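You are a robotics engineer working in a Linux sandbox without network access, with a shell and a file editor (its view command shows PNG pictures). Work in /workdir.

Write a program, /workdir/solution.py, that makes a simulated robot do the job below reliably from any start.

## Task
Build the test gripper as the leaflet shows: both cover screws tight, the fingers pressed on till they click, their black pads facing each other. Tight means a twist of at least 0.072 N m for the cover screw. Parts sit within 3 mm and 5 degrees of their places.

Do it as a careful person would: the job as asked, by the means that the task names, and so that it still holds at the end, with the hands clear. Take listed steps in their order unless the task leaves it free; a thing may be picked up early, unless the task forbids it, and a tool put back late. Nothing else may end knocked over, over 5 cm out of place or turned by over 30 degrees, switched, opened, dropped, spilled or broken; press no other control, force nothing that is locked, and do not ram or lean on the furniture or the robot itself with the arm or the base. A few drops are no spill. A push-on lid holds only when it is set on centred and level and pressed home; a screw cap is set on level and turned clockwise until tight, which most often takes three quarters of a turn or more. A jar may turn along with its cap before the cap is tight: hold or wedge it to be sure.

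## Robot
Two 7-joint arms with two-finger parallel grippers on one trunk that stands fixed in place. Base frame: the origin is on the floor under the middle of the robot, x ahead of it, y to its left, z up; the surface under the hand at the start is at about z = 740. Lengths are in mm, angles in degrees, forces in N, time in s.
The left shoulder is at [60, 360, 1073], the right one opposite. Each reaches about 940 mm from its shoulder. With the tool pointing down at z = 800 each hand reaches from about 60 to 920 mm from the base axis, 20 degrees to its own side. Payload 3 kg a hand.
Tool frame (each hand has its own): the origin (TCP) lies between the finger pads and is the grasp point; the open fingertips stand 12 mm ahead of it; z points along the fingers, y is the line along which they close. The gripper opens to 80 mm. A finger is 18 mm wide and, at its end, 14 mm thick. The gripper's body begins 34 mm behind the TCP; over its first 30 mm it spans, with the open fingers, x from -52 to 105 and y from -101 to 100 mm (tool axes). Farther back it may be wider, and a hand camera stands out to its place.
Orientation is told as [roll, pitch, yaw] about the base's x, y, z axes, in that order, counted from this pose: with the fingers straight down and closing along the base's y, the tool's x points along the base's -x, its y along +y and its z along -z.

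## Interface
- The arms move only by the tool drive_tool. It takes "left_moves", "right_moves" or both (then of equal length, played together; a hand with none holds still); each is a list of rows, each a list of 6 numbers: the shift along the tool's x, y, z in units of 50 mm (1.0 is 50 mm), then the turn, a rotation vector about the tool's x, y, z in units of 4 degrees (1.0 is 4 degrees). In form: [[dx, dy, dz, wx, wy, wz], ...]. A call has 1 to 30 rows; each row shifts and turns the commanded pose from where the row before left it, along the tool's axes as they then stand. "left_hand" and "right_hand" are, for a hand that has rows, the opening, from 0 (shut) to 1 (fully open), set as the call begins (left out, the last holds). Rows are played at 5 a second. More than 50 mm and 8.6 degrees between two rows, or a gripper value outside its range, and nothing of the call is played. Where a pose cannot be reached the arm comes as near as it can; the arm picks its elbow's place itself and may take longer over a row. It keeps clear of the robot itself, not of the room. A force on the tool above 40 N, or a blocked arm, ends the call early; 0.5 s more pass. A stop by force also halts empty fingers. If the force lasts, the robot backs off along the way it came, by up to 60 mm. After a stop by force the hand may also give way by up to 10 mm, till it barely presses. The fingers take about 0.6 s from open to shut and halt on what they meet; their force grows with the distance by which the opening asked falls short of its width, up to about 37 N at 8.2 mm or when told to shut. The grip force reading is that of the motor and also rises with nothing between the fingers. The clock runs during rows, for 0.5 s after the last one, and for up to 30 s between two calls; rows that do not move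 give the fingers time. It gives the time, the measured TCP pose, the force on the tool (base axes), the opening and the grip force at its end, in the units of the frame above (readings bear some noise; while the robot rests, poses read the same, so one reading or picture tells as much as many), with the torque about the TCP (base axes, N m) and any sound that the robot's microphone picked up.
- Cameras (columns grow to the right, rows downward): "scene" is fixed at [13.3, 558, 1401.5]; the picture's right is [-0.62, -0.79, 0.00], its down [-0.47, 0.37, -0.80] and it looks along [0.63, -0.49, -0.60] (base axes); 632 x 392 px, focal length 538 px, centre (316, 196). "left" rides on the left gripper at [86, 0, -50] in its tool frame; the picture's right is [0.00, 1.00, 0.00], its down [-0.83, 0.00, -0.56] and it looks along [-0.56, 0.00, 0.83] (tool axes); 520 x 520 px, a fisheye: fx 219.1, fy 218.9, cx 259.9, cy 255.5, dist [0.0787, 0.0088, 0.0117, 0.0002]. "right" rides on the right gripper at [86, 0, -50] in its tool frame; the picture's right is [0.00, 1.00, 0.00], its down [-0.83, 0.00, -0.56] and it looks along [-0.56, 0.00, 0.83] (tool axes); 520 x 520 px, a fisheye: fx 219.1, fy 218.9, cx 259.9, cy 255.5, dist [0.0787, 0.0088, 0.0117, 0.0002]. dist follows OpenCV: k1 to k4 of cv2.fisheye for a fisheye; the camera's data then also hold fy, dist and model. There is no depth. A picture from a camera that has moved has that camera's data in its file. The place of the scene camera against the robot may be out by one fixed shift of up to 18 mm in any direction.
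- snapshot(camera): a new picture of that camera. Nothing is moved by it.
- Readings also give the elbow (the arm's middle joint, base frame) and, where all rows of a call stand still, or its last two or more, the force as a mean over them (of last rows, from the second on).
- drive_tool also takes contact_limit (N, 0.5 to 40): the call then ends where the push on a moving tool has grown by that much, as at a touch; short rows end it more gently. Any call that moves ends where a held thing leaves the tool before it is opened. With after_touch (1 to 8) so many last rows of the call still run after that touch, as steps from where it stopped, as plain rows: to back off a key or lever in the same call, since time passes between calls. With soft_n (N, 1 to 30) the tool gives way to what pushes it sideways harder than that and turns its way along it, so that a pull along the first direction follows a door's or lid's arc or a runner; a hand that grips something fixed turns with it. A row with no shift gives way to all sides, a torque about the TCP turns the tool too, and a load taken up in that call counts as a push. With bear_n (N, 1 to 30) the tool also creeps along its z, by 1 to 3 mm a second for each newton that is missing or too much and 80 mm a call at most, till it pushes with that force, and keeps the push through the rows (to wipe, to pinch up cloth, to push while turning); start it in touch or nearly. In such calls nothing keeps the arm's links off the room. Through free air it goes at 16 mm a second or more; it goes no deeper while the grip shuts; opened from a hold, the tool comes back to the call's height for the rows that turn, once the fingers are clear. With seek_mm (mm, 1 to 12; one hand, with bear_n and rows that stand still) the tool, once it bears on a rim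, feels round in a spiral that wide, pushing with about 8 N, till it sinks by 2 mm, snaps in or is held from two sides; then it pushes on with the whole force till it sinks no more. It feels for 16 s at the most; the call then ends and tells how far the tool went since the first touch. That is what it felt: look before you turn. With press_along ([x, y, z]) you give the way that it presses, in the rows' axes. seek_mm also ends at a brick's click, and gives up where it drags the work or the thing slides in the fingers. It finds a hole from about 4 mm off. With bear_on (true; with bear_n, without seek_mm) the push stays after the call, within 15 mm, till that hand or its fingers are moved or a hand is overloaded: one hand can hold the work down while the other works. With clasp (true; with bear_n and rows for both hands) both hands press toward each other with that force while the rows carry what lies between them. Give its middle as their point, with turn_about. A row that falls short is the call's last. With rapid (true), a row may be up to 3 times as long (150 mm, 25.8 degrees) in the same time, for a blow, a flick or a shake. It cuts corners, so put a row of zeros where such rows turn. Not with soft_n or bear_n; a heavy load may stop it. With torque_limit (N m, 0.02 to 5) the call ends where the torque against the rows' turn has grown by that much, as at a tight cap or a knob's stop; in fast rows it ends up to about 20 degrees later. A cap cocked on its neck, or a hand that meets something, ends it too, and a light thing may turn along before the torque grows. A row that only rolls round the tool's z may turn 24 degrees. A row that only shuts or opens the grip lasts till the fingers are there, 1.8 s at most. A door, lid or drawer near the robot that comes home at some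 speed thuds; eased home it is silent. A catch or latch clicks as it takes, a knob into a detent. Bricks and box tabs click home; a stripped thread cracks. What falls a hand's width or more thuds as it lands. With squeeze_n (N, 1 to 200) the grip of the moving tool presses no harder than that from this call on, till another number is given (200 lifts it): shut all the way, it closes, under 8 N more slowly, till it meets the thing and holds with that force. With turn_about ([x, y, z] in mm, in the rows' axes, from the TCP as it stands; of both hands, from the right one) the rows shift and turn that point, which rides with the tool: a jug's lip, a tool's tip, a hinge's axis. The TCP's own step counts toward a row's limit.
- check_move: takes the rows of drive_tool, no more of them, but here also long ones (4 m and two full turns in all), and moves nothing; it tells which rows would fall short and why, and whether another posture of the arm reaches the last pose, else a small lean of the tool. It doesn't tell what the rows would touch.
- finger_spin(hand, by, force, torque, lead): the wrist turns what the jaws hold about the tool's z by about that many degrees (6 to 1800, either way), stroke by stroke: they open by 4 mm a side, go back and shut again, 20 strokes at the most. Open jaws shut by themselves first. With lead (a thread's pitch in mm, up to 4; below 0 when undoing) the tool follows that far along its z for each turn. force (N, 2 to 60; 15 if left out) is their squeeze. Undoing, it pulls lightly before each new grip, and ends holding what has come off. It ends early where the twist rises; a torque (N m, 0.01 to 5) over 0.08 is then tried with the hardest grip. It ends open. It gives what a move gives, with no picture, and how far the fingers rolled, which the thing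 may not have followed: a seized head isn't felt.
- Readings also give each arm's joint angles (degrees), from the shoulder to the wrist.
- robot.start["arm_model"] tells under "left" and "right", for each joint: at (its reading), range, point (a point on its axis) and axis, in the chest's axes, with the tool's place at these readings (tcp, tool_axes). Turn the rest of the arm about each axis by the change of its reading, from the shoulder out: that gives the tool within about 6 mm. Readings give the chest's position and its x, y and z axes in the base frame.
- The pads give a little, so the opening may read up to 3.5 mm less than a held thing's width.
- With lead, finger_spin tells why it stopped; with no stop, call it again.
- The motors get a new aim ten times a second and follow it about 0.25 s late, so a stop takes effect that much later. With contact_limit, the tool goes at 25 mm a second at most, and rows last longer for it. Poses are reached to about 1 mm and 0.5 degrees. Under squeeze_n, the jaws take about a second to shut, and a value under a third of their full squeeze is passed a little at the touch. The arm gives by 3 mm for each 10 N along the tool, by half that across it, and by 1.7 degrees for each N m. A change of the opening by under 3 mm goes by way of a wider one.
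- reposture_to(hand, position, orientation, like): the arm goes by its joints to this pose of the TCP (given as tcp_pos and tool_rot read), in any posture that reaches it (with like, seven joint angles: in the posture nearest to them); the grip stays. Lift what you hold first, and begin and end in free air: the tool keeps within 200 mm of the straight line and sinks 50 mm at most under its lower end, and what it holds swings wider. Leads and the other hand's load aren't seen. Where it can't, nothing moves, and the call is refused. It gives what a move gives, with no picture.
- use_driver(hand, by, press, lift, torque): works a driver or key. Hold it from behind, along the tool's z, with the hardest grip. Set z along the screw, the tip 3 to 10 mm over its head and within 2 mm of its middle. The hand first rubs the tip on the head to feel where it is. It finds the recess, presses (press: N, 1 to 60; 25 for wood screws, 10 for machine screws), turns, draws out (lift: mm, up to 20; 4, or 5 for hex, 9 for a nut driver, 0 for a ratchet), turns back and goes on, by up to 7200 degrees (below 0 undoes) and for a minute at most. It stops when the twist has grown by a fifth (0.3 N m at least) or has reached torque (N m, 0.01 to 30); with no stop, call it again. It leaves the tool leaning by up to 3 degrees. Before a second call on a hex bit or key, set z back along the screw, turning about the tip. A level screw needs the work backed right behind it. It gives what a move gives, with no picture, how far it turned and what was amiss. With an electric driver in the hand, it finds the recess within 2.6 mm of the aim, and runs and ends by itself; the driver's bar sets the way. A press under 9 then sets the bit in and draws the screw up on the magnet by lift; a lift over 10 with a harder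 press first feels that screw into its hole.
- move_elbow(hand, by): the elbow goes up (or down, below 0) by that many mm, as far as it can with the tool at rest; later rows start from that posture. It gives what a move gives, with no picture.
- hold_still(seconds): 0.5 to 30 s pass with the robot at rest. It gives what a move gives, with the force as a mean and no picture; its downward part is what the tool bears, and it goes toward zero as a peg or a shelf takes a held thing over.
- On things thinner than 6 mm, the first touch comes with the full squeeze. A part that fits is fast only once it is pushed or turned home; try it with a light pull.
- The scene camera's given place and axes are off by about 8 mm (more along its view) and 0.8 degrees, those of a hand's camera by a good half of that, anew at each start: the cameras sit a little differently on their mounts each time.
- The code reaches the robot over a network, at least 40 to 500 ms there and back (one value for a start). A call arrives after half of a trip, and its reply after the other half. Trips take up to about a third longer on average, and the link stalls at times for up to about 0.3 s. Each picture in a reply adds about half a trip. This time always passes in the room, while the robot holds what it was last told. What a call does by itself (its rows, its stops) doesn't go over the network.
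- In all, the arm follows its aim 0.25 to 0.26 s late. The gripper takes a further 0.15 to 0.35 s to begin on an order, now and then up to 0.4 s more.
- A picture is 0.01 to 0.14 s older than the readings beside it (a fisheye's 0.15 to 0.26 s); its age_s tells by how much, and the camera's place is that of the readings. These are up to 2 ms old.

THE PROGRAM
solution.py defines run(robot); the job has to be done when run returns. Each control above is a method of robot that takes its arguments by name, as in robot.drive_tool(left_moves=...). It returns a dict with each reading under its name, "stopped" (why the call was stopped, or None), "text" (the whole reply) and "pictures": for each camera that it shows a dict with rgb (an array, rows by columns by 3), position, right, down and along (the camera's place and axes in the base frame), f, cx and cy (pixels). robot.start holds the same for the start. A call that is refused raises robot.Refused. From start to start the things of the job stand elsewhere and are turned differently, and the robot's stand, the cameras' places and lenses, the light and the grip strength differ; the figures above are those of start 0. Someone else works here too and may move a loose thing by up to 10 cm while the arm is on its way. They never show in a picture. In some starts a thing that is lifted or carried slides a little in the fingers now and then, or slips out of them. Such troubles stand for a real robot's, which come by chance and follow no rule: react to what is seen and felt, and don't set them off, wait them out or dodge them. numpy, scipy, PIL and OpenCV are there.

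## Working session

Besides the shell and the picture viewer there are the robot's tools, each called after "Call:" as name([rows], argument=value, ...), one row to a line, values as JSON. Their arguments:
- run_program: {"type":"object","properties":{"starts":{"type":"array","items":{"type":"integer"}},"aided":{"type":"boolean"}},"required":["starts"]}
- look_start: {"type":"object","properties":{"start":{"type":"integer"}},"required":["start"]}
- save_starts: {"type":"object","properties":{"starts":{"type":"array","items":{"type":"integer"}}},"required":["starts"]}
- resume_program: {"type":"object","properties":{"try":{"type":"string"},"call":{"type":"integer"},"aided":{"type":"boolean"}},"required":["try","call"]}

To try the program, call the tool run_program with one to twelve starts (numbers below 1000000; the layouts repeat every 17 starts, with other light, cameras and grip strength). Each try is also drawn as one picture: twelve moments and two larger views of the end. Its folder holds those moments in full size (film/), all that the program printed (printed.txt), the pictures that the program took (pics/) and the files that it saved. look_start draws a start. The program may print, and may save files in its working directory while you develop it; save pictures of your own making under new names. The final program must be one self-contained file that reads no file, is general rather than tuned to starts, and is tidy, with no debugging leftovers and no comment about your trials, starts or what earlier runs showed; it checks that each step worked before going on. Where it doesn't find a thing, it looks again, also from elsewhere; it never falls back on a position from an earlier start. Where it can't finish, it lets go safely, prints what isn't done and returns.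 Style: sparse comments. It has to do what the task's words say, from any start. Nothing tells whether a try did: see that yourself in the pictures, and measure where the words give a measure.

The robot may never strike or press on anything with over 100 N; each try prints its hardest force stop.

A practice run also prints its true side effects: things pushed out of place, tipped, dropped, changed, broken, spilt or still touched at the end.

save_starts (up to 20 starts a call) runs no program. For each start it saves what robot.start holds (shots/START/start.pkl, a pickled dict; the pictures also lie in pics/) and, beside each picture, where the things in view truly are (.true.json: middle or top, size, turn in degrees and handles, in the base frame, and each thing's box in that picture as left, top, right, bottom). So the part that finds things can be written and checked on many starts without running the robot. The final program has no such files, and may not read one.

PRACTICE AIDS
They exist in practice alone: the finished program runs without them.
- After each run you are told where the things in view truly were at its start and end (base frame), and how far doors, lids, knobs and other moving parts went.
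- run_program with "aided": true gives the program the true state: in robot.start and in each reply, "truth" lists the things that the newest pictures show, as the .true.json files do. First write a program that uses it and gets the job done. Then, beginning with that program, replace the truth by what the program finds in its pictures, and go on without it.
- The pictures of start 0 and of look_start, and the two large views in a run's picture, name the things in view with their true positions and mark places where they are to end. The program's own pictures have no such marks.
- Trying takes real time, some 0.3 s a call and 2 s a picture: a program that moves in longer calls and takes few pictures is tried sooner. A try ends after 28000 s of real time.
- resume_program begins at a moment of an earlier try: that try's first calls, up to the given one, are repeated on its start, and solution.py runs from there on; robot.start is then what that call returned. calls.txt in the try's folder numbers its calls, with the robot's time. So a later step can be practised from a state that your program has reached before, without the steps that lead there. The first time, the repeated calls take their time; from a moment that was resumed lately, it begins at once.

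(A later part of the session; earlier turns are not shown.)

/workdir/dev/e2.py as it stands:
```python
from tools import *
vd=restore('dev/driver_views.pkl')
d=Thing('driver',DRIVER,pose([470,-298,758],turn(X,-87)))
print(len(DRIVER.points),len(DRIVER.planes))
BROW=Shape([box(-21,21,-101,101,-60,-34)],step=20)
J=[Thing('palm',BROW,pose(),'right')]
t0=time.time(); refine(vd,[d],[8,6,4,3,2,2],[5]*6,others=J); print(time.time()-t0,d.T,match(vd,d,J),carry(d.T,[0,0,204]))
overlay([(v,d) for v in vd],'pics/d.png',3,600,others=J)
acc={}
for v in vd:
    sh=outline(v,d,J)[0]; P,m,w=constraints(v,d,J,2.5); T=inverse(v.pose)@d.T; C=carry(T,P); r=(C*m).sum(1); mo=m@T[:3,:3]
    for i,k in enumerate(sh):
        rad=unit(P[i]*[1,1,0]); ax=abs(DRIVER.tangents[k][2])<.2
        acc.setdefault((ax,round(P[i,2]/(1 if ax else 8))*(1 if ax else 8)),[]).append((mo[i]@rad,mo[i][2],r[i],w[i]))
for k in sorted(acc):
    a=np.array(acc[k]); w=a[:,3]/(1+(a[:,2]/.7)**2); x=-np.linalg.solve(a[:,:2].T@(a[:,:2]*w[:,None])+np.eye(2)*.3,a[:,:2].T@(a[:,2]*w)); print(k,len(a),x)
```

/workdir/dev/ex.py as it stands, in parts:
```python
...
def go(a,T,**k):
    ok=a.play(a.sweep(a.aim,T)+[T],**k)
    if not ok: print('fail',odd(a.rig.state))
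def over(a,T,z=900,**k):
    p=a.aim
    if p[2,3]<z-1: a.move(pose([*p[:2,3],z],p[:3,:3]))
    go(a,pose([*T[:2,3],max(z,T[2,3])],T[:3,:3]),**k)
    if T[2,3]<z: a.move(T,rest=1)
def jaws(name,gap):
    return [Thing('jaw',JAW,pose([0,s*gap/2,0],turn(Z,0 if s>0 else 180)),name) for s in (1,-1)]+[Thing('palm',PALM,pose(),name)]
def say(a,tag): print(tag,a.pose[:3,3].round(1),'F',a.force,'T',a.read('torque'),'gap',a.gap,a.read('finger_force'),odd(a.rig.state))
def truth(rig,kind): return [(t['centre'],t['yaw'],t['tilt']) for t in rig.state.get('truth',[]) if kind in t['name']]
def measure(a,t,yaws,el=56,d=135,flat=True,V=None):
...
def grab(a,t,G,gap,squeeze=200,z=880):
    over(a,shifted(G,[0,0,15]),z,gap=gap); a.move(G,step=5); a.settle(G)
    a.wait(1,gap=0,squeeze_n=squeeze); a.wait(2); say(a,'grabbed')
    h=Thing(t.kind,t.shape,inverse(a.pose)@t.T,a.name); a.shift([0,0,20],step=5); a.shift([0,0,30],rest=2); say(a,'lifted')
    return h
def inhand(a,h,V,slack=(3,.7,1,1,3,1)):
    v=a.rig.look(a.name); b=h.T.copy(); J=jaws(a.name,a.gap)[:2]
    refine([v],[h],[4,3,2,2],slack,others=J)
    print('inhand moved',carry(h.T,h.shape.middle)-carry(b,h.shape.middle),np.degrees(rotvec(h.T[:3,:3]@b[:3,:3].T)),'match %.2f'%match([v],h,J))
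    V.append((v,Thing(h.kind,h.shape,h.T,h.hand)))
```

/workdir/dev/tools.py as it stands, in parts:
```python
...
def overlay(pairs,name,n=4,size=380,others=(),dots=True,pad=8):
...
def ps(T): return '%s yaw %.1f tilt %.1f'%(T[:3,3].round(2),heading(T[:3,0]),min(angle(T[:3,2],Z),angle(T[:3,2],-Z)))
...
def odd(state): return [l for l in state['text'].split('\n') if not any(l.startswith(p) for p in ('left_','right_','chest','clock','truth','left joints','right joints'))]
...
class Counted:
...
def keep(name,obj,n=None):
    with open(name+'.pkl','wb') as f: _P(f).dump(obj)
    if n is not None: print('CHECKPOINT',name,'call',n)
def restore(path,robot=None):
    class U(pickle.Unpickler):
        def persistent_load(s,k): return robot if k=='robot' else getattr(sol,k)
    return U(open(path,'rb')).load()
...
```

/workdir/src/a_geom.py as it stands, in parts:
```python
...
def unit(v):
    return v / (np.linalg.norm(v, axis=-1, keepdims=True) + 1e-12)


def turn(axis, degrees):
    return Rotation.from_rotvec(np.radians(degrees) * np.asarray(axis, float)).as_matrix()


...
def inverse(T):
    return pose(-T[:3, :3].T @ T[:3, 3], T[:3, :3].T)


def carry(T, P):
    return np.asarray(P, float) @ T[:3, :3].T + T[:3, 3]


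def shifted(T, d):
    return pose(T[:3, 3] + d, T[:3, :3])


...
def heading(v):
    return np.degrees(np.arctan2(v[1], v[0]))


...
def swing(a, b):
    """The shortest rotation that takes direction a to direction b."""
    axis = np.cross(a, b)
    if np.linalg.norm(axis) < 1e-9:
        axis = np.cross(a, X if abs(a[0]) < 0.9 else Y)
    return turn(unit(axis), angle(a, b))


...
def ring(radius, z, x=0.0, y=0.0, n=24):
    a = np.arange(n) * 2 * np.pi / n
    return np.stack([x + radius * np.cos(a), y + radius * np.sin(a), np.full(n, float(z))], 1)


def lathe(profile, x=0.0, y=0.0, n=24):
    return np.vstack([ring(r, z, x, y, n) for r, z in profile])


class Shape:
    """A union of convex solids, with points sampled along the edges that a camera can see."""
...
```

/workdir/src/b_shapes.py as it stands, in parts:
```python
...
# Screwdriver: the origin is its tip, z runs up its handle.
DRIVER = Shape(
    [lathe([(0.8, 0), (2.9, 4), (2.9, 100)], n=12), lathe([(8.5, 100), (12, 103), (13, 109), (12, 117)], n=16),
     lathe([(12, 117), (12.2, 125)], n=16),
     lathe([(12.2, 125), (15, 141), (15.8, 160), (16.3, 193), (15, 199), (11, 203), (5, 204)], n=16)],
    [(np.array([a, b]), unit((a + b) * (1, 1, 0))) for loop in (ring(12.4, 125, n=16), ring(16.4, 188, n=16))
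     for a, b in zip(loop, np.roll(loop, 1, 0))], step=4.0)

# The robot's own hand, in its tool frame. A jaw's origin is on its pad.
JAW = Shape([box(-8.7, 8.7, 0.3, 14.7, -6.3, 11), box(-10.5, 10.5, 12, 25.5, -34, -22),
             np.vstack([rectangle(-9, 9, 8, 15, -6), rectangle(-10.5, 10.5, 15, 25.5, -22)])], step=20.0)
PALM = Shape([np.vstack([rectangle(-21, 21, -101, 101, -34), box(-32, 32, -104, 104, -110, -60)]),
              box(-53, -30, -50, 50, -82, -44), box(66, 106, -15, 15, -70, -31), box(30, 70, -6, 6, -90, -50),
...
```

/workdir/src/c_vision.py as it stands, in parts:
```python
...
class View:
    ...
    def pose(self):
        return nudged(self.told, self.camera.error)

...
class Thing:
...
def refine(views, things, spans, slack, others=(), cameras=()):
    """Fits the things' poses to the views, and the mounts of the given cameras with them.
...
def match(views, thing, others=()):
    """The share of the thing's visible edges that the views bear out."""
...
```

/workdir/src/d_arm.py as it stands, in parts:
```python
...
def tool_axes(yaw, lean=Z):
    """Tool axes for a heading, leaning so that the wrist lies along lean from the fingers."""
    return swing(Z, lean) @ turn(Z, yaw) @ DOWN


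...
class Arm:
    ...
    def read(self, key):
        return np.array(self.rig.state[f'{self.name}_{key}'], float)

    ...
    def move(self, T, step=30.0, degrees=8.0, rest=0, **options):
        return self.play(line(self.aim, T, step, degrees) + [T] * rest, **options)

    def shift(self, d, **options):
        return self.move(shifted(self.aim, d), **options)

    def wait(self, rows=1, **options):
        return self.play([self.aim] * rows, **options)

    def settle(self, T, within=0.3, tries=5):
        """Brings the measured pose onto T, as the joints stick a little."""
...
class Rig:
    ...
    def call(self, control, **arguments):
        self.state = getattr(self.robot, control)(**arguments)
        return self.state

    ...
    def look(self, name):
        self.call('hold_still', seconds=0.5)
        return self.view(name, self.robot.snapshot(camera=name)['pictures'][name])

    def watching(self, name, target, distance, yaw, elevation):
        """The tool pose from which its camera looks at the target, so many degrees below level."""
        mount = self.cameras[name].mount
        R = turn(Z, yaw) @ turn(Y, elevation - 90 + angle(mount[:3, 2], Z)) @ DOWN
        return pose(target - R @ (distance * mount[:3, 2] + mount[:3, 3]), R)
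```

View /workdir/pics/d.png

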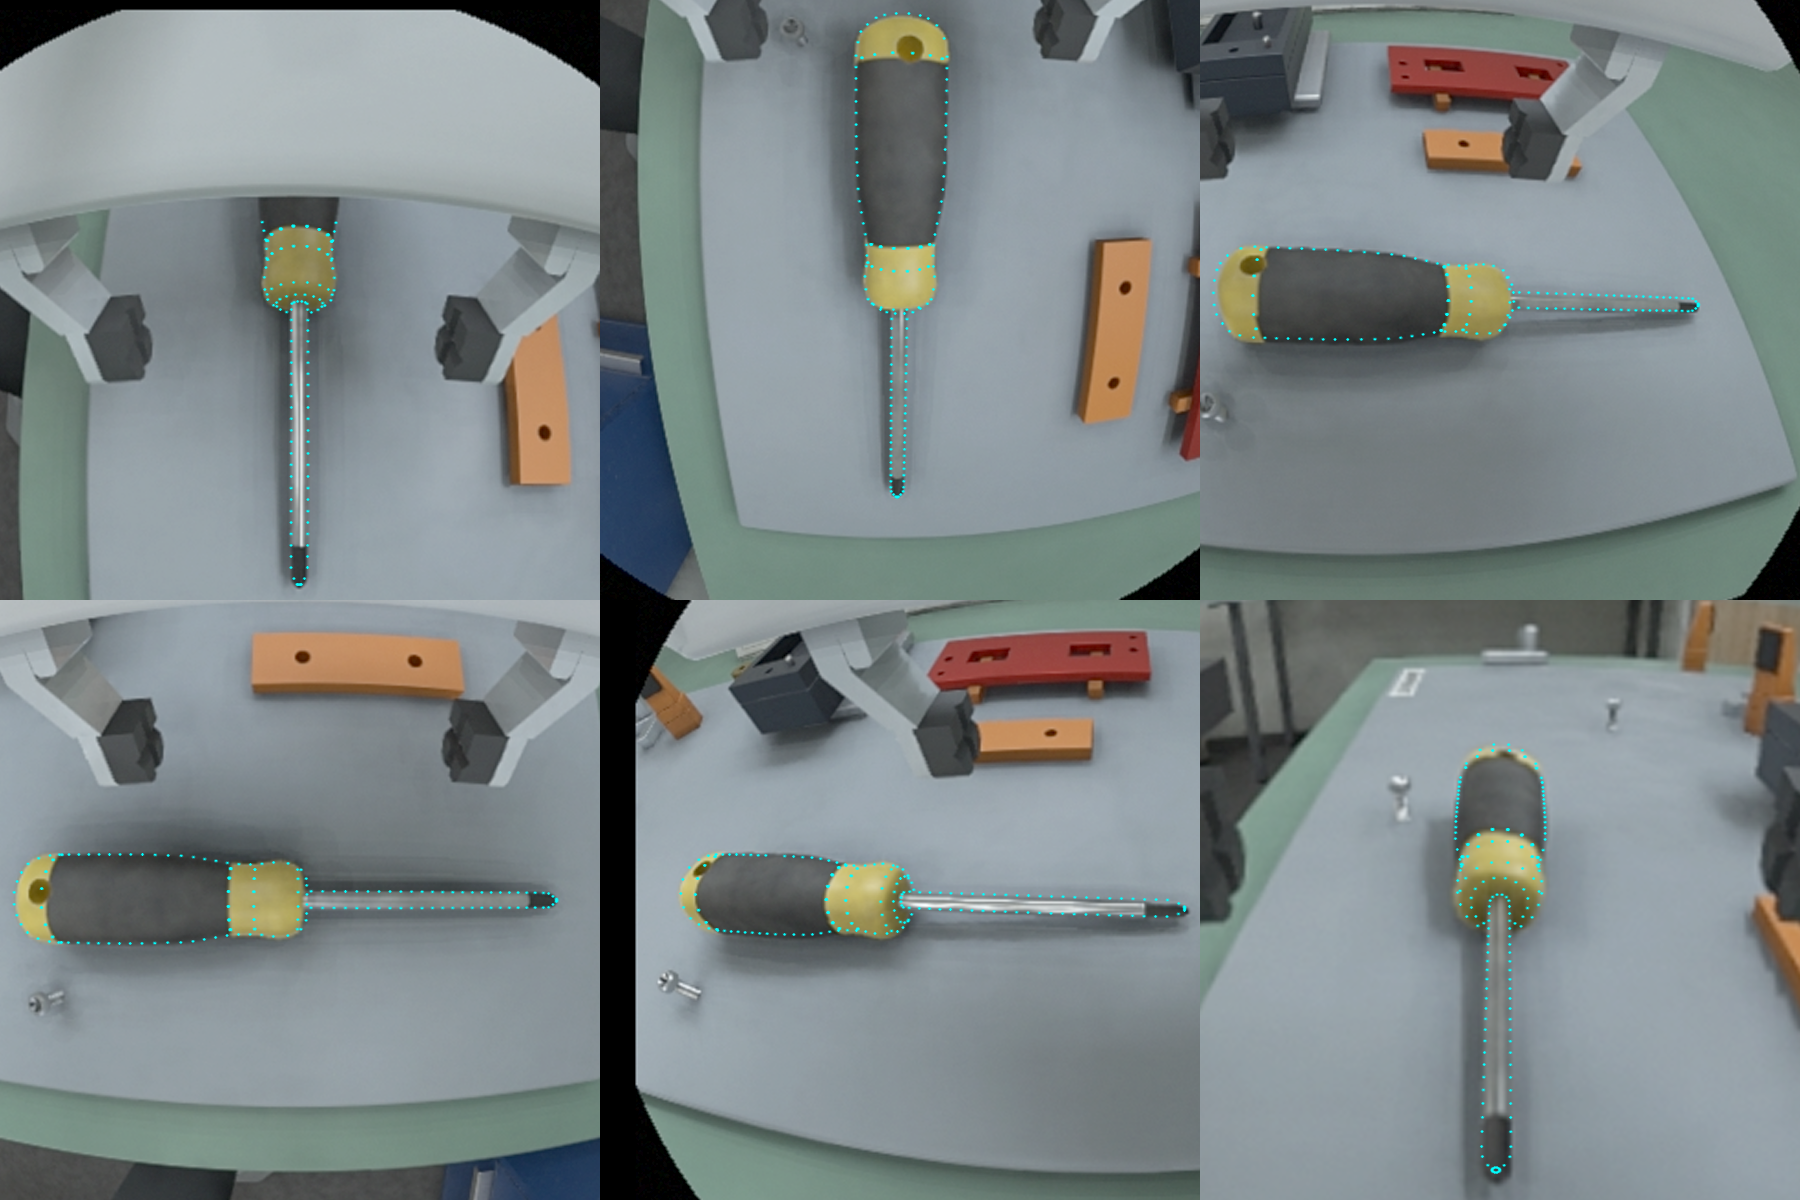

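```bash
cd /workdir && python3 - <<'EOF'
s=open('src/b_shapes.py').read()
a=s.index('DRIVER = Shape('); b=s.index("# The robot's own hand")
s=s[:a]+'''DRIVER = Shape(
    [lathe([(0.5, 0), (2.85, 4), (2.85, 101)], n=12), lathe([(8, 101), (12.2, 104), (13.3, 110), (12.5, 125.7)], n=16),
     lathe([(12.3, 125.7), (15.4, 142), (16.2, 160), (16.5, 193), (15, 199.5), (10.5, 203), (5, 204)], n=16)],
    [(np.array([a, b]), unit((a + b) * (1, 1, 0))) for loop in (ring(2.95, 13.5, n=6), ring(16.6, 187.7, n=16))
     for a, b in zip(loop, np.roll(loop, 1, 0))], step=4.0)

'''+s[b:]
s=s.replace('''PALM = Shape([np.vstack(''','''BROW = Shape([box(-21, 21, -101, 101, -60, -34)], step=40.0)
PALM = Shape([np.vstack(''')
open('src/b_shapes.py','w').write(s)
s=open('dev/ex.py').read().replace("Thing('palm',PALM","Thing('palm',BROW")
open('dev/ex.py','w').write(s)
EOF
python3 dev/e2.py | head -5
cat > solution.py <<'EOF'
import sys; sys.path.insert(0,'/workdir/dev')
from ex import *
def run(robot):
    robot=Counted(robot,468)
    rig,T,cover=restore('/workdir/runs/012_start3/s44.pkl',robot); L,R=rig.arms['left'],rig.arms['right']; O=[]
    print([c.error for c in rig.cameras.values()])
    R.shift([0,0,60]); R.wait(1,gap=80)
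    s=[t for t in T if t.kind=='screw' and t.T[0,3]<400][0]; measure(R,s,[90,0],V=O,el=50,d=125)
    h=grab(R,s,pose(s.T[:3,3]+[0,0,24.5],tool_axes(0)),24); inhand(R,h,O,(1,.3,1,3,3,.1))
    tip=h.T[:3,3]; Rt=tool_axes(heading(cover.T[:3,0])+20); G=pose(carry(cover.T,[-57,0,8])-Rt@tip,Rt)
    over(R,shifted(G,[0,0,8]),860); v=rig.look('right'); refine([v],[cover],[4,3,2,2],[3,3,.05,.05,.05,3],others=jaws('right',R.gap)); G=pose(carry(cover.T,[-57,0,8])-Rt@tip,Rt)
    R.move(G,step=3); R.settle(G)
    R.shift([0,0,-16],step=1,contact_limit=3); say(R,'down'); print('screw at',ps(inverse(cover.T)@R.pose@h.T)); R.wait(1,gap=14); R.shift([0,0,60]); R.wait(1,gap=80)
    d=Thing('driver',DRIVER,pose([457,-375,757.5],turn(X,-87)))
    vs=[]
    for yaw in (0,90):
        over(R,rig.watching('right',carry(d.T,[0,0,130]),150,yaw,65)); vs.append(rig.look('right'))
    refine(vs,[d],[8,6,4,3,2,2],[5]*6,others=jaws('right',80)); print(d.T,match(vs,d,jaws('right',80)),truth(rig,'screw')); O+=[(v,Thing('d',DRIVER,d.T)) for v in vs]
    ax=d.T[:3,2]; Rt=np.stack([-ax,unit(np.cross(Z,ax)),np.cross(-ax,unit(np.cross(Z,ax)))],1); print(Rt,np.linalg.det(Rt))
    if Rt[2,2]>0: Rt=Rt*[1,-1,-1]
    G=pose(carry(d.T,[0,0,140]),Rt); home=G
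    h=grab(R,d,G,55); inhand(R,h,O,(3,1,2,2,3,2))
    R.shift([0,0,100]); H=pose([520,-40,960],tool_axes(90,unit(Z-Y))); go(R,H); inhand(R,h,O,(3,1,2,2,3,2))
    def taking(depth):
        D=R.pose@h.T; z=-D[:3,2]; x=unit(np.cross(np.cross(z,R.pose[:3,2]),z)); return pose(carry(D,[0,0,depth]),np.stack([x,np.cross(z,x),z],1))
    go(L,taking(260)); print(odd(rig.state),L.pose[:3,3],taking(260)[:3,3])
    vs=[rig.look('left'),rig.look('right')]; J=jaws('right',R.gap)+jaws('left',L.gap); b=h.T.copy(); refine(vs,[h],[4,3,2,2],[3]*6,others=J); print(h.T-b,match(vs,h,J)); O+=[(v,Thing('d',DRIVER,h.T,'right')) for v in vs]
    keep('offered',(rig,T,cover,h,home),robot.n)
    L.move(taking(174),step=10,gap=50,contact_limit=6); say(L,'in'); L.settle(taking(174)); say(R,'right')
    L.wait(2,gap=0,squeeze_n=200); say(L,'shut'); say(R,'right')
    g=Thing('driver',DRIVER,inverse(L.pose)@R.pose@h.T,'left')
    R.wait(1,gap=60); R.move(R.aim@pose([0,0,-70])); R.wait(1,gap=80); print(g.T); inhand(L,g,O,(2,1,2,2,3,.1)); print(g.T)
    go(R,pose([480,-250,1000],tool_axes(90)))
    go(L,pose([520,60,1030],tool_axes(-90))); inhand(L,g,O,(2,1,2,2,3,.1)); print(g.T)
    keep('taken',(rig,T,cover,g,home),robot.n)
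    overlay(O,'o.png',5,360,pad=10)
EOF
```

```text
918 174
0.11259317398071289 [[   1.      0.06    0.01  469.11]
 [  -0.01    0.05    1.   -300.88]
 [   0.06   -1.      0.05  757.37]
 [   0.      0.      0.      1.  ]] 0.6513234935570844 [470.49 -97.17 768.16]
```

Call:
resume_program(try="012_start3", call=468, aided=true)

```text
start 3: the program ran to its end; ended at 749 s after 89 calls; force stops 1, the hardest at 46 N; side effects: none; picture: runs/014_start3/film.png
truly, at the start (base frame, mm): gripper body middle [581.0, -82.0, 776.0], turned -179.0 degrees; pinion middle [417.0, -7.0, 755.0], turned 103.0 degrees; red cover middle [627.0, -304.0, 761.0], turned -90.0 degrees; jaw rack middle [674.0, 124.0, 767.0], turned 103.0 degrees; jaw rack middle [743.0, -36.0, 757.0], turned 72.0 degrees; gripper finger middle [380.0, 81.0, 783.0], turned 12.0 degrees; cover screw middle [384.0, -16.0, 759.0], turned 46.0 degrees; gripper finger middle [438.0, 194.0, 783.0], turned -129.0 degrees; cover screw middle [413.0, -87.0, 759.0], turned -17.0 degrees; kit screwdriver middle [457.0, -274.0, 765.0], turned -90.0 degrees; gripper kit board middle [531.0, -104.0, 749.0], turned -90.0 degrees
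truly, at the end (base frame, mm): gripper body middle [558.0, -6.0, 776.0], turned -95.0 degrees; red cover middle [558.0, -6.0, 799.0], turned -95.0 degrees; jaw rack middle [559.0, 9.0, 801.0], turned -96.0 degrees; jaw rack middle [557.0, -21.0, 801.0], turned 84.0 degrees; gripper finger middle [380.0, 81.0, 783.0], turned 12.0 degrees; cover screw middle [564.0, 51.0, 802.0], turned -10.0 degrees; gripper finger middle [438.0, 194.0, 783.0], turned -129.0 degrees; kit screwdriver middle [458.0, -266.0, 765.0], turned -90.0 degrees; gripper kit board middle [531.0, -104.0, 749.0], turned -90.0 degrees; leaflet middle [918.0, -5.0, 873.0], turned -91.0 degrees
dest at 46 N']
lifted [386.1 -14.6 829.4] F [ 0.7  0.4 -0.4] T [ 0.02 -0.01 -0.02] gap 7.7 23.1 ['stops so far: 2, the hardest at 46 N']
inhand moved [-0.13  0.42 -0.22] [-1.57  0.38 -0.  ] match 0.42
down [564.1  48.8 819.9] F [-0.2  2.3 -0.1] T [0.03 0.02 0.01] gap 7.7 22.9 ['stops so far: 2, the hardest at 46 N', "stopped in row 14 (right hand): the force on the tool changed by as much as was asked; the commanded pose now lies on the row's line, as far along as the tool got"]
screw at [-57.05   0.19  -4.7 ] yaw 65.9 tilt 1.5
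[[   1.      0.01    0.    456.5 ]
 [  -0.      0.05    1.   -375.48]
 [   0.01   -1.      0.05  757.57]
 [   0.      0.      0.      1.  ]] 0.68741418695246 [([564.0, 51.0, 802.0], -10.0, 0), ([553.0, -63.0, 797.0], -37.0, 0), ([457.0, -274.0, 765.0], -90.0, 0)]
[[-0.   -1.    0.  ]
 [-1.    0.    0.05]
 [-0.05  0.   -1.  ]] 0.9999999999979973
grabbed [ 456.8 -236.4  764. ] F [-0.1  0.8 -0.2] T [ 0.    0.03 -0.02] gap 31.2 22.8 ['stops so far: 2, the hardest at 46 N']
lifted [ 457.1 -236.5  812.9] F [ 0.1  0.3 -0.4] T [ 0.02 -0.01  0.01] gap 31.2 23.6 ['stops so far: 2, the hardest at 46 N']
inhand moved [ 1.14 -0.17 -1.44] [-0.46  0.41 -0.07] match 0.66
inhand moved [ 0.88  0.11 -1.07] [-0.06 -0.21  0.11] match 0.23
['stops so far: 2, the hardest at 46 N'] [ 520.3   43.2 1042.2] [ 520.19   43.78 1043.27]
[[-0.    0.    0.    0.97]
 [ 0.   -0.    0.   -0.31]
 [-0.   -0.    0.   -1.55]
 [ 0.    0.    0.    0.  ]] 0.21653967834685037
CHECKPOINT offered call 542
in [520.5 -20.1 981.2] F [ 0.   0.5 -0.5] T [0. 0. 0.] gap 50.1 0.1 ['stops so far: 2, the hardest at 46 N']
right [519.5 -38.5 958.1] F [-0.2 -0.8 -1. ] T [ 0.02 -0.01  0.03] gap 0.0 16.0 ['stops so far: 2, the hardest at 46 N']
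shut [519.9 -18.7 983.4] F [ 0.8 -0.6 -0.7] T [0.01 0.   0.  ] gap 0.0 15.9 ['stops so far: 2, the hardest at 46 N']
right [519.5 -38.5 958.1] F [ 1.  -0.3 -0.4] T [0.01 0.02 0.  ] gap 0.0 16.8 ['stops so far: 2, the hardest at 46 N']
[[ -0.01   1.    -0.     0.59]
 [  1.     0.01   0.    -0.03]
 [  0.    -0.    -1.   174.09]
 [  0.     0.     0.     1.  ]]
inhand moved [0.13 0.02 0.2 ] [-0.27 -0.07 -0.  ] match 0.05
[[ -0.01   1.    -0.     0.58]
 [  1.     0.01  -0.     0.47]
 [ -0.    -0.    -1.   174.29]
 [  0.     0.     0.     1.  ]]
inhand moved [-0.27 -0.2  -0.43] [-0.95 -0.37  0.  ] match 0.26
[[ -0.01   1.     0.01  -0.34]
 [  1.     0.01  -0.02   1.96]
 [ -0.02   0.01  -1.   173.84]
 [  0.     0.     0.     1.  ]]
CHECKPOINT taken call 557
```

```bash
cd /workdir; cat runs/014_start3/printed.txt | sed "s/'stops so far[^']*',\?//"
```

```text
[array([0., 0., 0., 0., 0., 0.]), array([-0.92,  0.76, -7.  , -0.  ,  0.01, -0.  ]), array([ 1.75, -2.38, -0.02,  0.01, -0.01,  0.  ])]
measured screw [383.32 -16.21 749.92] yaw 46.1 tilt 0.0 match 0.55
grabbed [385.3 -15.8 778.9] F [-0.5 -1.2  2. ] T [ 0.19 -0.01 -0.02] gap 7.7 23.3 []
lifted [386.1 -14.6 829.4] F [ 0.7  0.4 -0.4] T [ 0.02 -0.01 -0.02] gap 7.7 23.1 []
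inhand moved [-0.13  0.42 -0.22] [-1.57  0.38 -0.  ] match 0.42
down [564.1  48.8 819.9] F [-0.2  2.3 -0.1] T [0.03 0.02 0.01] gap 7.7 22.9 [ "stopped in row 14 (right hand): the force on the tool changed by as much as was asked; the commanded pose now lies on the row's line, as far along as the tool got"]
screw at [-57.05   0.19  -4.7 ] yaw 65.9 tilt 1.5
[[   1.      0.01    0.    456.5 ]
 [  -0.      0.05    1.   -375.48]
 [   0.01   -1.      0.05  757.57]
 [   0.      0.      0.      1.  ]] 0.68741418695246 [([564.0, 51.0, 802.0], -10.0, 0), ([553.0, -63.0, 797.0], -37.0, 0), ([457.0, -274.0, 765.0], -90.0, 0)]
[[-0.   -1.    0.  ]
 [-1.    0.    0.05]
 [-0.05  0.   -1.  ]] 0.9999999999979973
grabbed [ 456.8 -236.4  764. ] F [-0.1  0.8 -0.2] T [ 0.    0.03 -0.02] gap 31.2 22.8 []
lifted [ 457.1 -236.5  812.9] F [ 0.1  0.3 -0.4] T [ 0.02 -0.01  0.01] gap 31.2 23.6 []
inhand moved [ 1.14 -0.17 -1.44] [-0.46  0.41 -0.07] match 0.66
inhand moved [ 0.88  0.11 -1.07] [-0.06 -0.21  0.11] match 0.23
[] [ 520.3   43.2 1042.2] [ 520.19   43.78 1043.27]
[[-0.    0.    0.    0.97]
 [ 0.   -0.    0.   -0.31]
 [-0.   -0.    0.   -1.55]
 [ 0.    0.    0.    0.  ]] 0.21653967834685037
CHECKPOINT offered call 542
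in [520.5 -20.1 981.2] F [ 0.   0.5 -0.5] T [0. 0. 0.] gap 50.1 0.1 []
right [519.5 -38.5 958.1] F [-0.2 -0.8 -1. ] T [ 0.02 -0.01  0.03] gap 0.0 16.0 []
shut [519.9 -18.7 983.4] F [ 0.8 -0.6 -0.7] T [0.01 0.   0.  ] gap 0.0 15.9 []
right [519.5 -38.5 958.1] F [ 1.  -0.3 -0.4] T [0.01 0.02 0.  ] gap 0.0 16.8 []
[[ -0.01   1.    -0.     0.59]
 [  1.     0.01   0.    -0.03]
 [  0.    -0.    -1.   174.09]
 [  0.     0.     0.     1.  ]]
inhand moved [0.13 0.02 0.2 ] [-0.27 -0.07 -0.  ] match 0.05
[[ -0.01   1.    -0.     0.58]
 [  1.     0.01  -0.     0.47]
 [ -0.    -0.    -1.   174.29]
 [  0.     0.     0.     1.  ]]
inhand moved [-0.27 -0.2  -0.43] [-0.95 -0.37  0.  ] match 0.26
[[ -0.01   1.     0.01  -0.34]
 [  1.     0.01  -0.02   1.96]
 [ -0.02   0.01  -1.   173.84]
 [  0.     0.     0.     1.  ]]
CHECKPOINT taken call 557
```

```bash
cd /workdir && sed -n 505,545p runs/014_start3/calls.txt | tr '\n' ';'; ls runs/014_start3/pics | tail -30 | tr '\n' ' '
```

```text
505 680.7 s drive_tool;506 682.0 s drive_tool;507 683.1 s drive_tool;508 684.8 s drive_tool;509 685.6 s drive_tool;510 688.7 s drive_tool;511 690.2 s drive_tool;512 691.3 s hold_still;513 691.5 s snapshot;514 692.9 s drive_tool;515 696.3 s drive_tool;516 697.8 s drive_tool;517 699.0 s hold_still;518 699.1 s snapshot;519 700.3 s drive_tool;520 701.6 s drive_tool;521 703.3 s drive_tool;522 704.6 s drive_tool;523 705.5 s drive_tool;524 706.3 s drive_tool;525 707.2 s drive_tool;526 708.1 s drive_tool;527 708.9 s drive_tool;528 710.7 s drive_tool;529 711.8 s drive_tool;530 713.3 s drive_tool;531 714.5 s drive_tool;532 715.7 s hold_still;533 715.8 s snapshot;534 718.0 s drive_tool;535 720.1 s drive_tool;536 721.2 s hold_still;537 721.4 s snapshot;538 725.2 s drive_tool;539 726.3 s hold_still;540 726.5 s snapshot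;541 727.8 s hold_still;542 727.9 s snapshot;543 732.2 s drive_tool;544 733.1 s drive_tool;545 734.0 s drive_tool;530_right.json 530_right.png 533_right.json 533_right.png 548_right.json 548_right.png 554_right.json 554_right.png 569_right.json 569_right.png 574_right.json 574_right.png 590_right.json 590_right.png 594_right.json 594_right.png 597_left.json 597_left.png 599_right.json 599_right.png 611_left.json 611_left.png 615_left.json 615_left.png 
```

View /workdir/runs/014_start3/o.png

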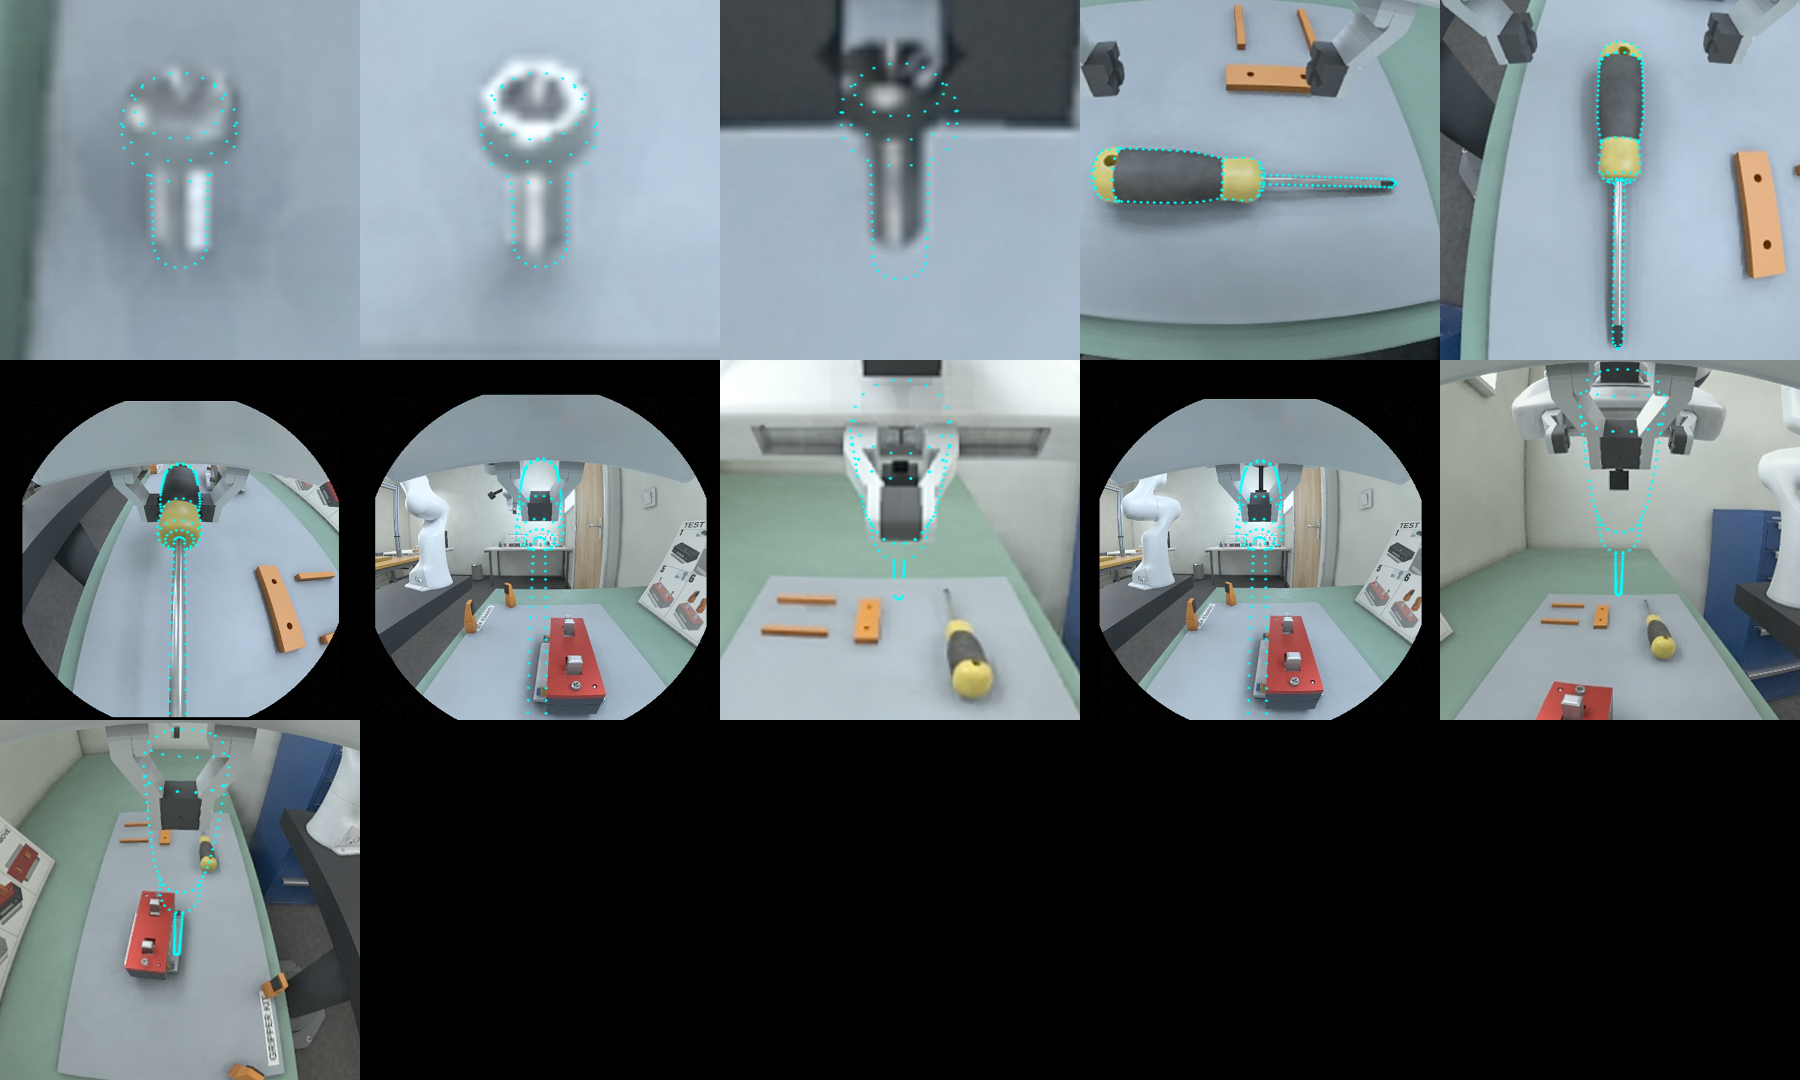

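View /workdir/runs/014_start3/film.png

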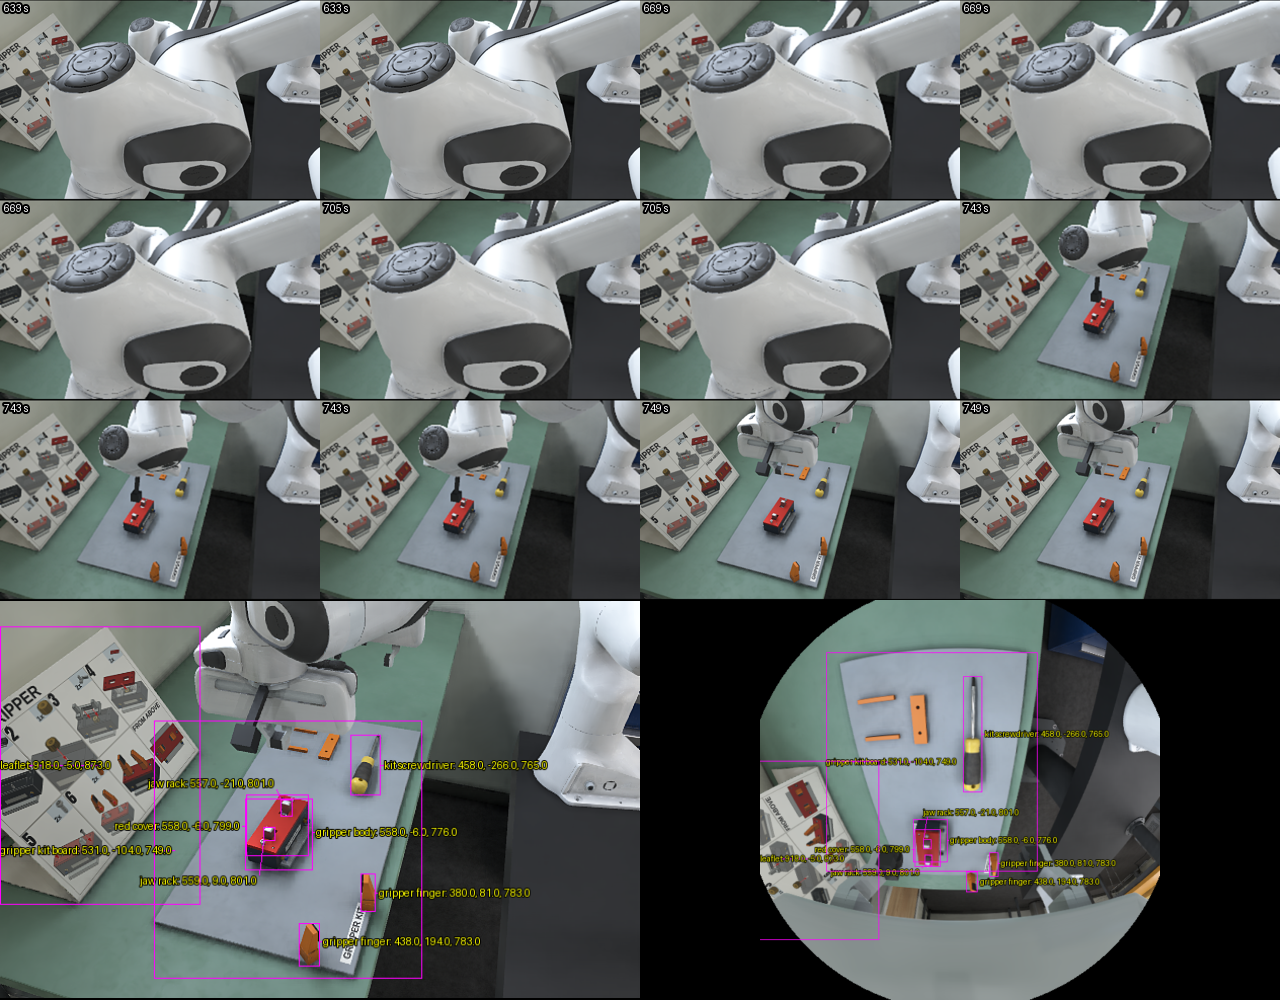

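```bash
cd /workdir && cat > solution.py <<'EOF'
import sys; sys.path.insert(0,'/workdir/dev')
from ex import *
def run(robot):
    robot=Counted(robot,557)
    rig,T,cover,g,home=restore('/workdir/runs/014_start3/taken.pkl',robot); L,R=rig.arms['left'],rig.arms['right']; O=[]
    go(L,pose([520,250,1030],tool_axes(-90)),gap=80)
    d=Thing('driver',DRIVER,pose([458,-367,757.5],turn(X,-87)))
    vs=[]
    for yaw in (0,90):
        over(R,rig.watching('right',carry(d.T,[0,0,130]),150,yaw,65)); vs.append(rig.look('right'))
    refine(vs,[d],[8,6,4,3,2,2],[5]*6,others=jaws('right',80)); print(d.T,match(vs,d,jaws('right',80)),truth(rig,'screw')); O+=[(v,Thing('d',DRIVER,d.T)) for v in vs]
    ax=d.T[:3,2]; Rt=np.stack([-ax,unit(np.cross(Z,ax)),np.cross(-ax,unit(np.cross(Z,ax)))],1)
    if Rt[2,2]>0: Rt=Rt*[1,-1,-1]
    G=pose(carry(d.T,[0,0,140]),Rt); home=G
    h=grab(R,d,G,55); inhand(R,h,O,(3,1,2,2,3,2))
    R.shift([0,0,100]); say(R,'up'); H=pose([520,-40,960],tool_axes(90,unit(Z-Y))); go(R,H); inhand(R,h,O,(3,1,2,2,3,2))
    if R.gap<20: return
    def taking(depth):
        D=R.pose@h.T; z=-D[:3,2]; x=unit(np.cross(np.cross(z,R.pose[:3,2]),z)); return pose(carry(D,[0,0,depth]),np.stack([x,np.cross(z,x),z],1))
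    go(L,taking(260)); print(odd(rig.state),L.pose[:3,3],taking(260)[:3,3])
    vs=[rig.look('left'),rig.look('right')]; J=jaws('right',R.gap)+jaws('left',L.gap); b=h.T.copy(); refine(vs,[h],[4,3,2,2],[3]*6,others=J); print(h.T-b,match(vs,h,J)); O+=[(v,Thing('d',DRIVER,h.T,'right')) for v in vs]
    keep('offered',(rig,T,cover,h,home),robot.n)
    L.move(taking(174),step=10,gap=50,contact_limit=6); say(L,'in'); L.settle(taking(174)); say(R,'right')
    L.wait(2,gap=0,squeeze_n=200); say(L,'shut'); say(R,'right')
    g=Thing('driver',DRIVER,inverse(L.pose)@R.pose@h.T,'left')
    R.wait(1,gap=60); R.move(R.aim@pose([0,0,-70])); R.wait(1,gap=80); print(g.T); inhand(L,g,O,(2,1,2,2,3,.1)); print(g.T)
    go(R,pose([480,-250,1000],tool_axes(90)))
    go(L,pose([520,60,1030],tool_axes(-90))); inhand(L,g,O,(2,1,2,2,3,.1)); print(g.T)
    keep('taken',(rig,T,cover,g,home),robot.n)
    overlay(O,'o.png',4,450,pad=10)
EOF
```

```text
(no output)
```

Call:
resume_program(try="014_start3", call=557, aided=true)

```text
start 3: the program ran to its end; ended at 782 s after 25 calls; force stops 1, the hardest at 46 N; side effects: none; picture: runs/015_start3/film.png
truly, at the start (base frame, mm): gripper body middle [581.0, -82.0, 776.0], turned -179.0 degrees; pinion middle [417.0, -7.0, 755.0], turned 103.0 degrees; red cover middle [627.0, -304.0, 761.0], turned -90.0 degrees; jaw rack middle [674.0, 124.0, 767.0], turned 103.0 degrees; jaw rack middle [743.0, -36.0, 757.0], turned 72.0 degrees; gripper finger middle [380.0, 81.0, 783.0], turned 12.0 degrees; cover screw middle [384.0, -16.0, 759.0], turned 46.0 degrees; gripper finger middle [438.0, 194.0, 783.0], turned -129.0 degrees; cover screw middle [413.0, -87.0, 759.0], turned -17.0 degrees; kit screwdriver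 middle [457.0, -274.0, 765.0], turned -90.0 degrees; gripper kit board middle [531.0, -104.0, 749.0], turned -90.0 degrees
truly, at the end (base frame, mm): gripper body middle [558.0, -6.0, 776.0], turned -95.0 degrees; red cover middle [558.0, -6.0, 799.0], turned -95.0 degrees; jaw rack middle [559.0, 9.0, 801.0], turned -96.0 degrees; jaw rack middle [557.0, -21.0, 801.0], turned 84.0 degrees; gripper finger middle [380.0, 81.0, 783.0], turned 12.0 degrees; cover screw middle [564.0, 51.0, 802.0], turned -10.0 degrees; gripper finger middle [438.0, 194.0, 783.0], turned -129.0 degrees; cover screw middle [553.0, -63.0, 797.0], turned -37.0 degrees; gripper kit board middle [531.0, -104.0, 749.0], turned -90.0 degrees; kit screwdriver middle [504.0, 238.0, 758.0], turned -82.0 degrees; leaflet middle [918.0, -5.0, 873.0], turned -91.0 degrees
[[   1.      0.     -0.01  458.97]
 [   0.01    0.03    1.   -367.01]
 [   0.     -1.      0.03  758.82]
 [   0.      0.      0.      1.  ]] 0.010612378106355673 [([564.0, 51.0, 802.0], -10.0, 0), ([553.0, -63.0, 797.0], -37.0, 0), ([504.0, 238.0, 758.0], -82.0, 3)]
grabbed [ 457.6 -227.4  763.7] F [0.5 0.3 0.4] T [-0.01 -0.01 -0.03] gap 0.1 16.9 ['stops so far: 2, the hardest at 46 N']
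lifted [ 458.1 -227.8  815.2] F [ 0.3  0.3 -0.3] T [ 0.01  0.02 -0.01] gap 0.1 17.0 ['stops so far: 2, the hardest at 46 N']
inhand moved [0.3  0.08 0.13] [-0.02 -0.62  0.29] match 0.07
up [ 457.2 -227.6  913.8] F [ 0.4 -0.5 -0.5] T [ 0.   -0.04 -0.01] gap 0.1 16.5 ['stops so far: 2, the hardest at 46 N']
inhand moved [-0.56  0.07  0.23] [-0.05 -0.28 -0.17] match 0.28
```

```bash
cd /workdir; cat runs/015_start3/printed.txt | sed "s/'stops so far[^']*',\?//"
```

```text
[[   1.      0.     -0.01  458.97]
 [   0.01    0.03    1.   -367.01]
 [   0.     -1.      0.03  758.82]
 [   0.      0.      0.      1.  ]] 0.010612378106355673 [([564.0, 51.0, 802.0], -10.0, 0), ([553.0, -63.0, 797.0], -37.0, 0), ([504.0, 238.0, 758.0], -82.0, 3)]
grabbed [ 457.6 -227.4  763.7] F [0.5 0.3 0.4] T [-0.01 -0.01 -0.03] gap 0.1 16.9 []
lifted [ 458.1 -227.8  815.2] F [ 0.3  0.3 -0.3] T [ 0.01  0.02 -0.01] gap 0.1 17.0 []
inhand moved [0.3  0.08 0.13] [-0.02 -0.62  0.29] match 0.07
up [ 457.2 -227.6  913.8] F [ 0.4 -0.5 -0.5] T [ 0.   -0.04 -0.01] gap 0.1 16.5 []
inhand moved [-0.56  0.07  0.23] [-0.05 -0.28 -0.17] match 0.28
```

```bash
cd /workdir && cat > solution.py <<'EOF'
import sys; sys.path.insert(0,'/workdir/dev')
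from ex import *
def run(robot):
    robot=Counted(robot,557)
    rig,T,cover,g,home=restore('/workdir/runs/014_start3/taken.pkl',robot); L,R=rig.arms['left'],rig.arms['right']; O=[]
    rig.call('hold_still',seconds=.5); say(L,'left'); say(R,'right')
    if L.gap<20: return
    g.T=pose([0,0,174],turn(X,180))
    v=rig.look('left'); J=jaws('left',L.gap)
    refine([v],[g],[8,6,4,3,2,2],(2,1,4,2,4,.1),others=J); print(g.T,match([v],g,J),[t for t in rig.state['truth'] if 'driver' in t['name']]); O.append((v,Thing('d',DRIVER,g.T,'left')))
    def above(x,dz):
        Rt=tool_axes(-90); Rt=swing(Rt@g.T[:3,2],Z)@Rt
        return pose(carry(cover.T,[x,0,dz])-Rt@g.T[:3,3],Rt)
    go(R,rig.watching('right',carry(cover.T,[-57,0,30]),200,60,40))
    L.move(above(-57,40)); L.move(above(-57,22),step=5); L.settle(above(-57,22))
    vs=[rig.look('left'),rig.look('right')]; refine(vs[:1],[g],[3,2,2],(2,1,4,2,4,.1),others=J); print('own',g.T[:3,3]);  refine(vs,[g],[4,3,2,2],(2,1,4,2,4,.1),others=J); print('both',g.T); O+=[(v,Thing('d',DRIVER,g.T,'left')) for v in vs]
    refine(vs,[cover],[4,3,2,2],[3,3,.05,.05,.05,3],others=J+[g]); print(ps(cover.T))
    L.settle(above(-57,21)); say(L,'over'); keep('over',(rig,T,cover,g,home),robot.n)
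    for k in range(3):
        t=rig.state['clock']; rig.call('use_driver',hand='left',by=3600,press=10,lift=4,torque=0.15); say(L,'driven'); print(rig.state['clock']-t,L.read('tool_rot')); L.aim=L.pose
        vs=[rig.look('left'),rig.look('right')]; print(truth(rig,'screw'),truth(rig,'body')); refine(vs,[g],[8,6,4,3,2,2],(2,1,4,2,4,.1),others=J); print('both',g.T[:3,3]); O+=[(v,Thing('d',DRIVER,g.T,'left')) for v in vs]
        keep('driven%d'%k,(rig,T,cover,g,home),robot.n); break
    overlay(O,'o.png',3,600,pad=30)
EOF
```

```text
(no output)
```

Call:
resume_program(try="014_start3", call=557, aided=true)

```text
start 3: the program ran to its end; ended at 781 s after 25 calls; force stops 0; side effects: grip driver is still touched; picture: runs/016_start3/film.png
truly, at the start (base frame, mm): gripper body middle [581.0, -82.0, 776.0], turned -179.0 degrees; pinion middle [417.0, -7.0, 755.0], turned 103.0 degrees; red cover middle [627.0, -304.0, 761.0], turned -90.0 degrees; jaw rack middle [674.0, 124.0, 767.0], turned 103.0 degrees; jaw rack middle [743.0, -36.0, 757.0], turned 72.0 degrees; gripper finger middle [380.0, 81.0, 783.0], turned 12.0 degrees; cover screw middle [384.0, -16.0, 759.0], turned 46.0 degrees; gripper finger middle [438.0, 194.0, 783.0], turned -129.0 degrees; cover screw middle [413.0, -87.0, 759.0], turned -17.0 degrees; kit screwdriver middle [457.0, -274.0, 765.0], turned -90.0 degrees; gripper kit board middle [531.0, -104.0, 749.0], turned -90.0 degrees
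truly, at the end (base frame, mm): gripper body middle [558.0, -6.0, 776.0], turned -95.0 degrees; red cover middle [558.0, -6.0, 799.0], turned -95.0 degrees; jaw rack middle [559.0, 9.0, 801.0], turned -96.0 degrees; jaw rack middle [557.0, -21.0, 801.0], turned 84.0 degrees; gripper finger middle [380.0, 81.0, 783.0], turned 12.0 degrees; cover screw middle [564.0, 51.0, 802.0], turned -10.0 degrees; gripper finger middle [438.0, 194.0, 783.0], turned -129.0 degrees; cover screw middle [553.0, -63.0, 797.0], turned -37.0 degrees; kit screwdriver middle [529.0, 67.0, 923.0], turned -64.0 degrees; gripper kit board middle [531.0, -104.0, 749.0], turned -90.0 degrees; leaflet middle [918.0, -5.0, 873.0], turned -91.0 degrees
left [ 520.3   60.4 1029.7] F [ 0.3 -0.3  0. ] T [-0.01  0.02  0.01] gap 33.3 22.5 ['stops so far: 2, the hardest at 46 N']
right [ 481.1 -252.5 1000.4] F [-0.4  0.3 -0.2] T [0.01 0.   0.  ] gap 79.8 0.0 ['stops so far: 2, the hardest at 46 N']
[[  1.     0.    -0.01   4.98]
 [ -0.    -1.    -0.01   0.5 ]
 [ -0.01   0.01  -1.   172.12]
 [  0.     0.     0.     1.  ]] 0.5420074497212896 [{'name': 'kit screwdriver', 'centre': [521.0, 61.0, 960.0], 'size': [204.0, 34.0, 31.0], 'yaw': -65.0, 'tilt': 89, 'foot_top_z': [857.0, 1062.0], 'handles': [[520.0, 63.0, 1016.0]]}]
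fail ['right hand out of reach, approached as far as the arm can: row 6 (row 6: the arm would meet the other arm; short by 4.0 mm and 1.0 degrees)', 'stops so far: 2, the hardest at 46 N']
own [  6.02   1.82 171.11]
both [[  1.     0.    -0.04   9.54]
 [ -0.    -1.    -0.01   1.83]
 [ -0.04   0.01  -1.   170.  ]
 [  0.     0.     0.     1.  ]]
[557.95  -5.87 796.11] yaw -94.9 tilt 0.6
over [ 527.    59.8 1025.6] F [-0.6  1.8 -0.6] T [-0.16 -0.03 -0.08] gap 33.3 22.9 ['left hand out of reach, approached as far as the arm can: row 1 (row 1: the arm would meet the other arm; short by 3.0 mm and 0.0 degrees)', 'stops so far: 2, the hardest at 46 N']
CHECKPOINT over call 577
driven [528.   65.1 997.7] F [-0.8  0.7 -0.8] T [ 0.   -0.01  0.03] gap 33.3 23.0 ['the left forearm leant on something, up to 23 N', 'stops so far: 2, the hardest at 46 N', 'turned: 0.0', 'stopped: the wrist has no room to roll']
10.600000000000023 [ -0.1  -1.1 -89.8]
[([564.0, 51.0, 802.0], -10.0, 0), ([553.0, -63.0, 797.0], -37.0, 0), ([529.0, 67.0, 923.0], -64.0, 89)] [([558.0, -6.0, 776.0], -95.0, 0)]
both [ 11.03   1.51 170.27]
CHECKPOINT driven0 call 582
```

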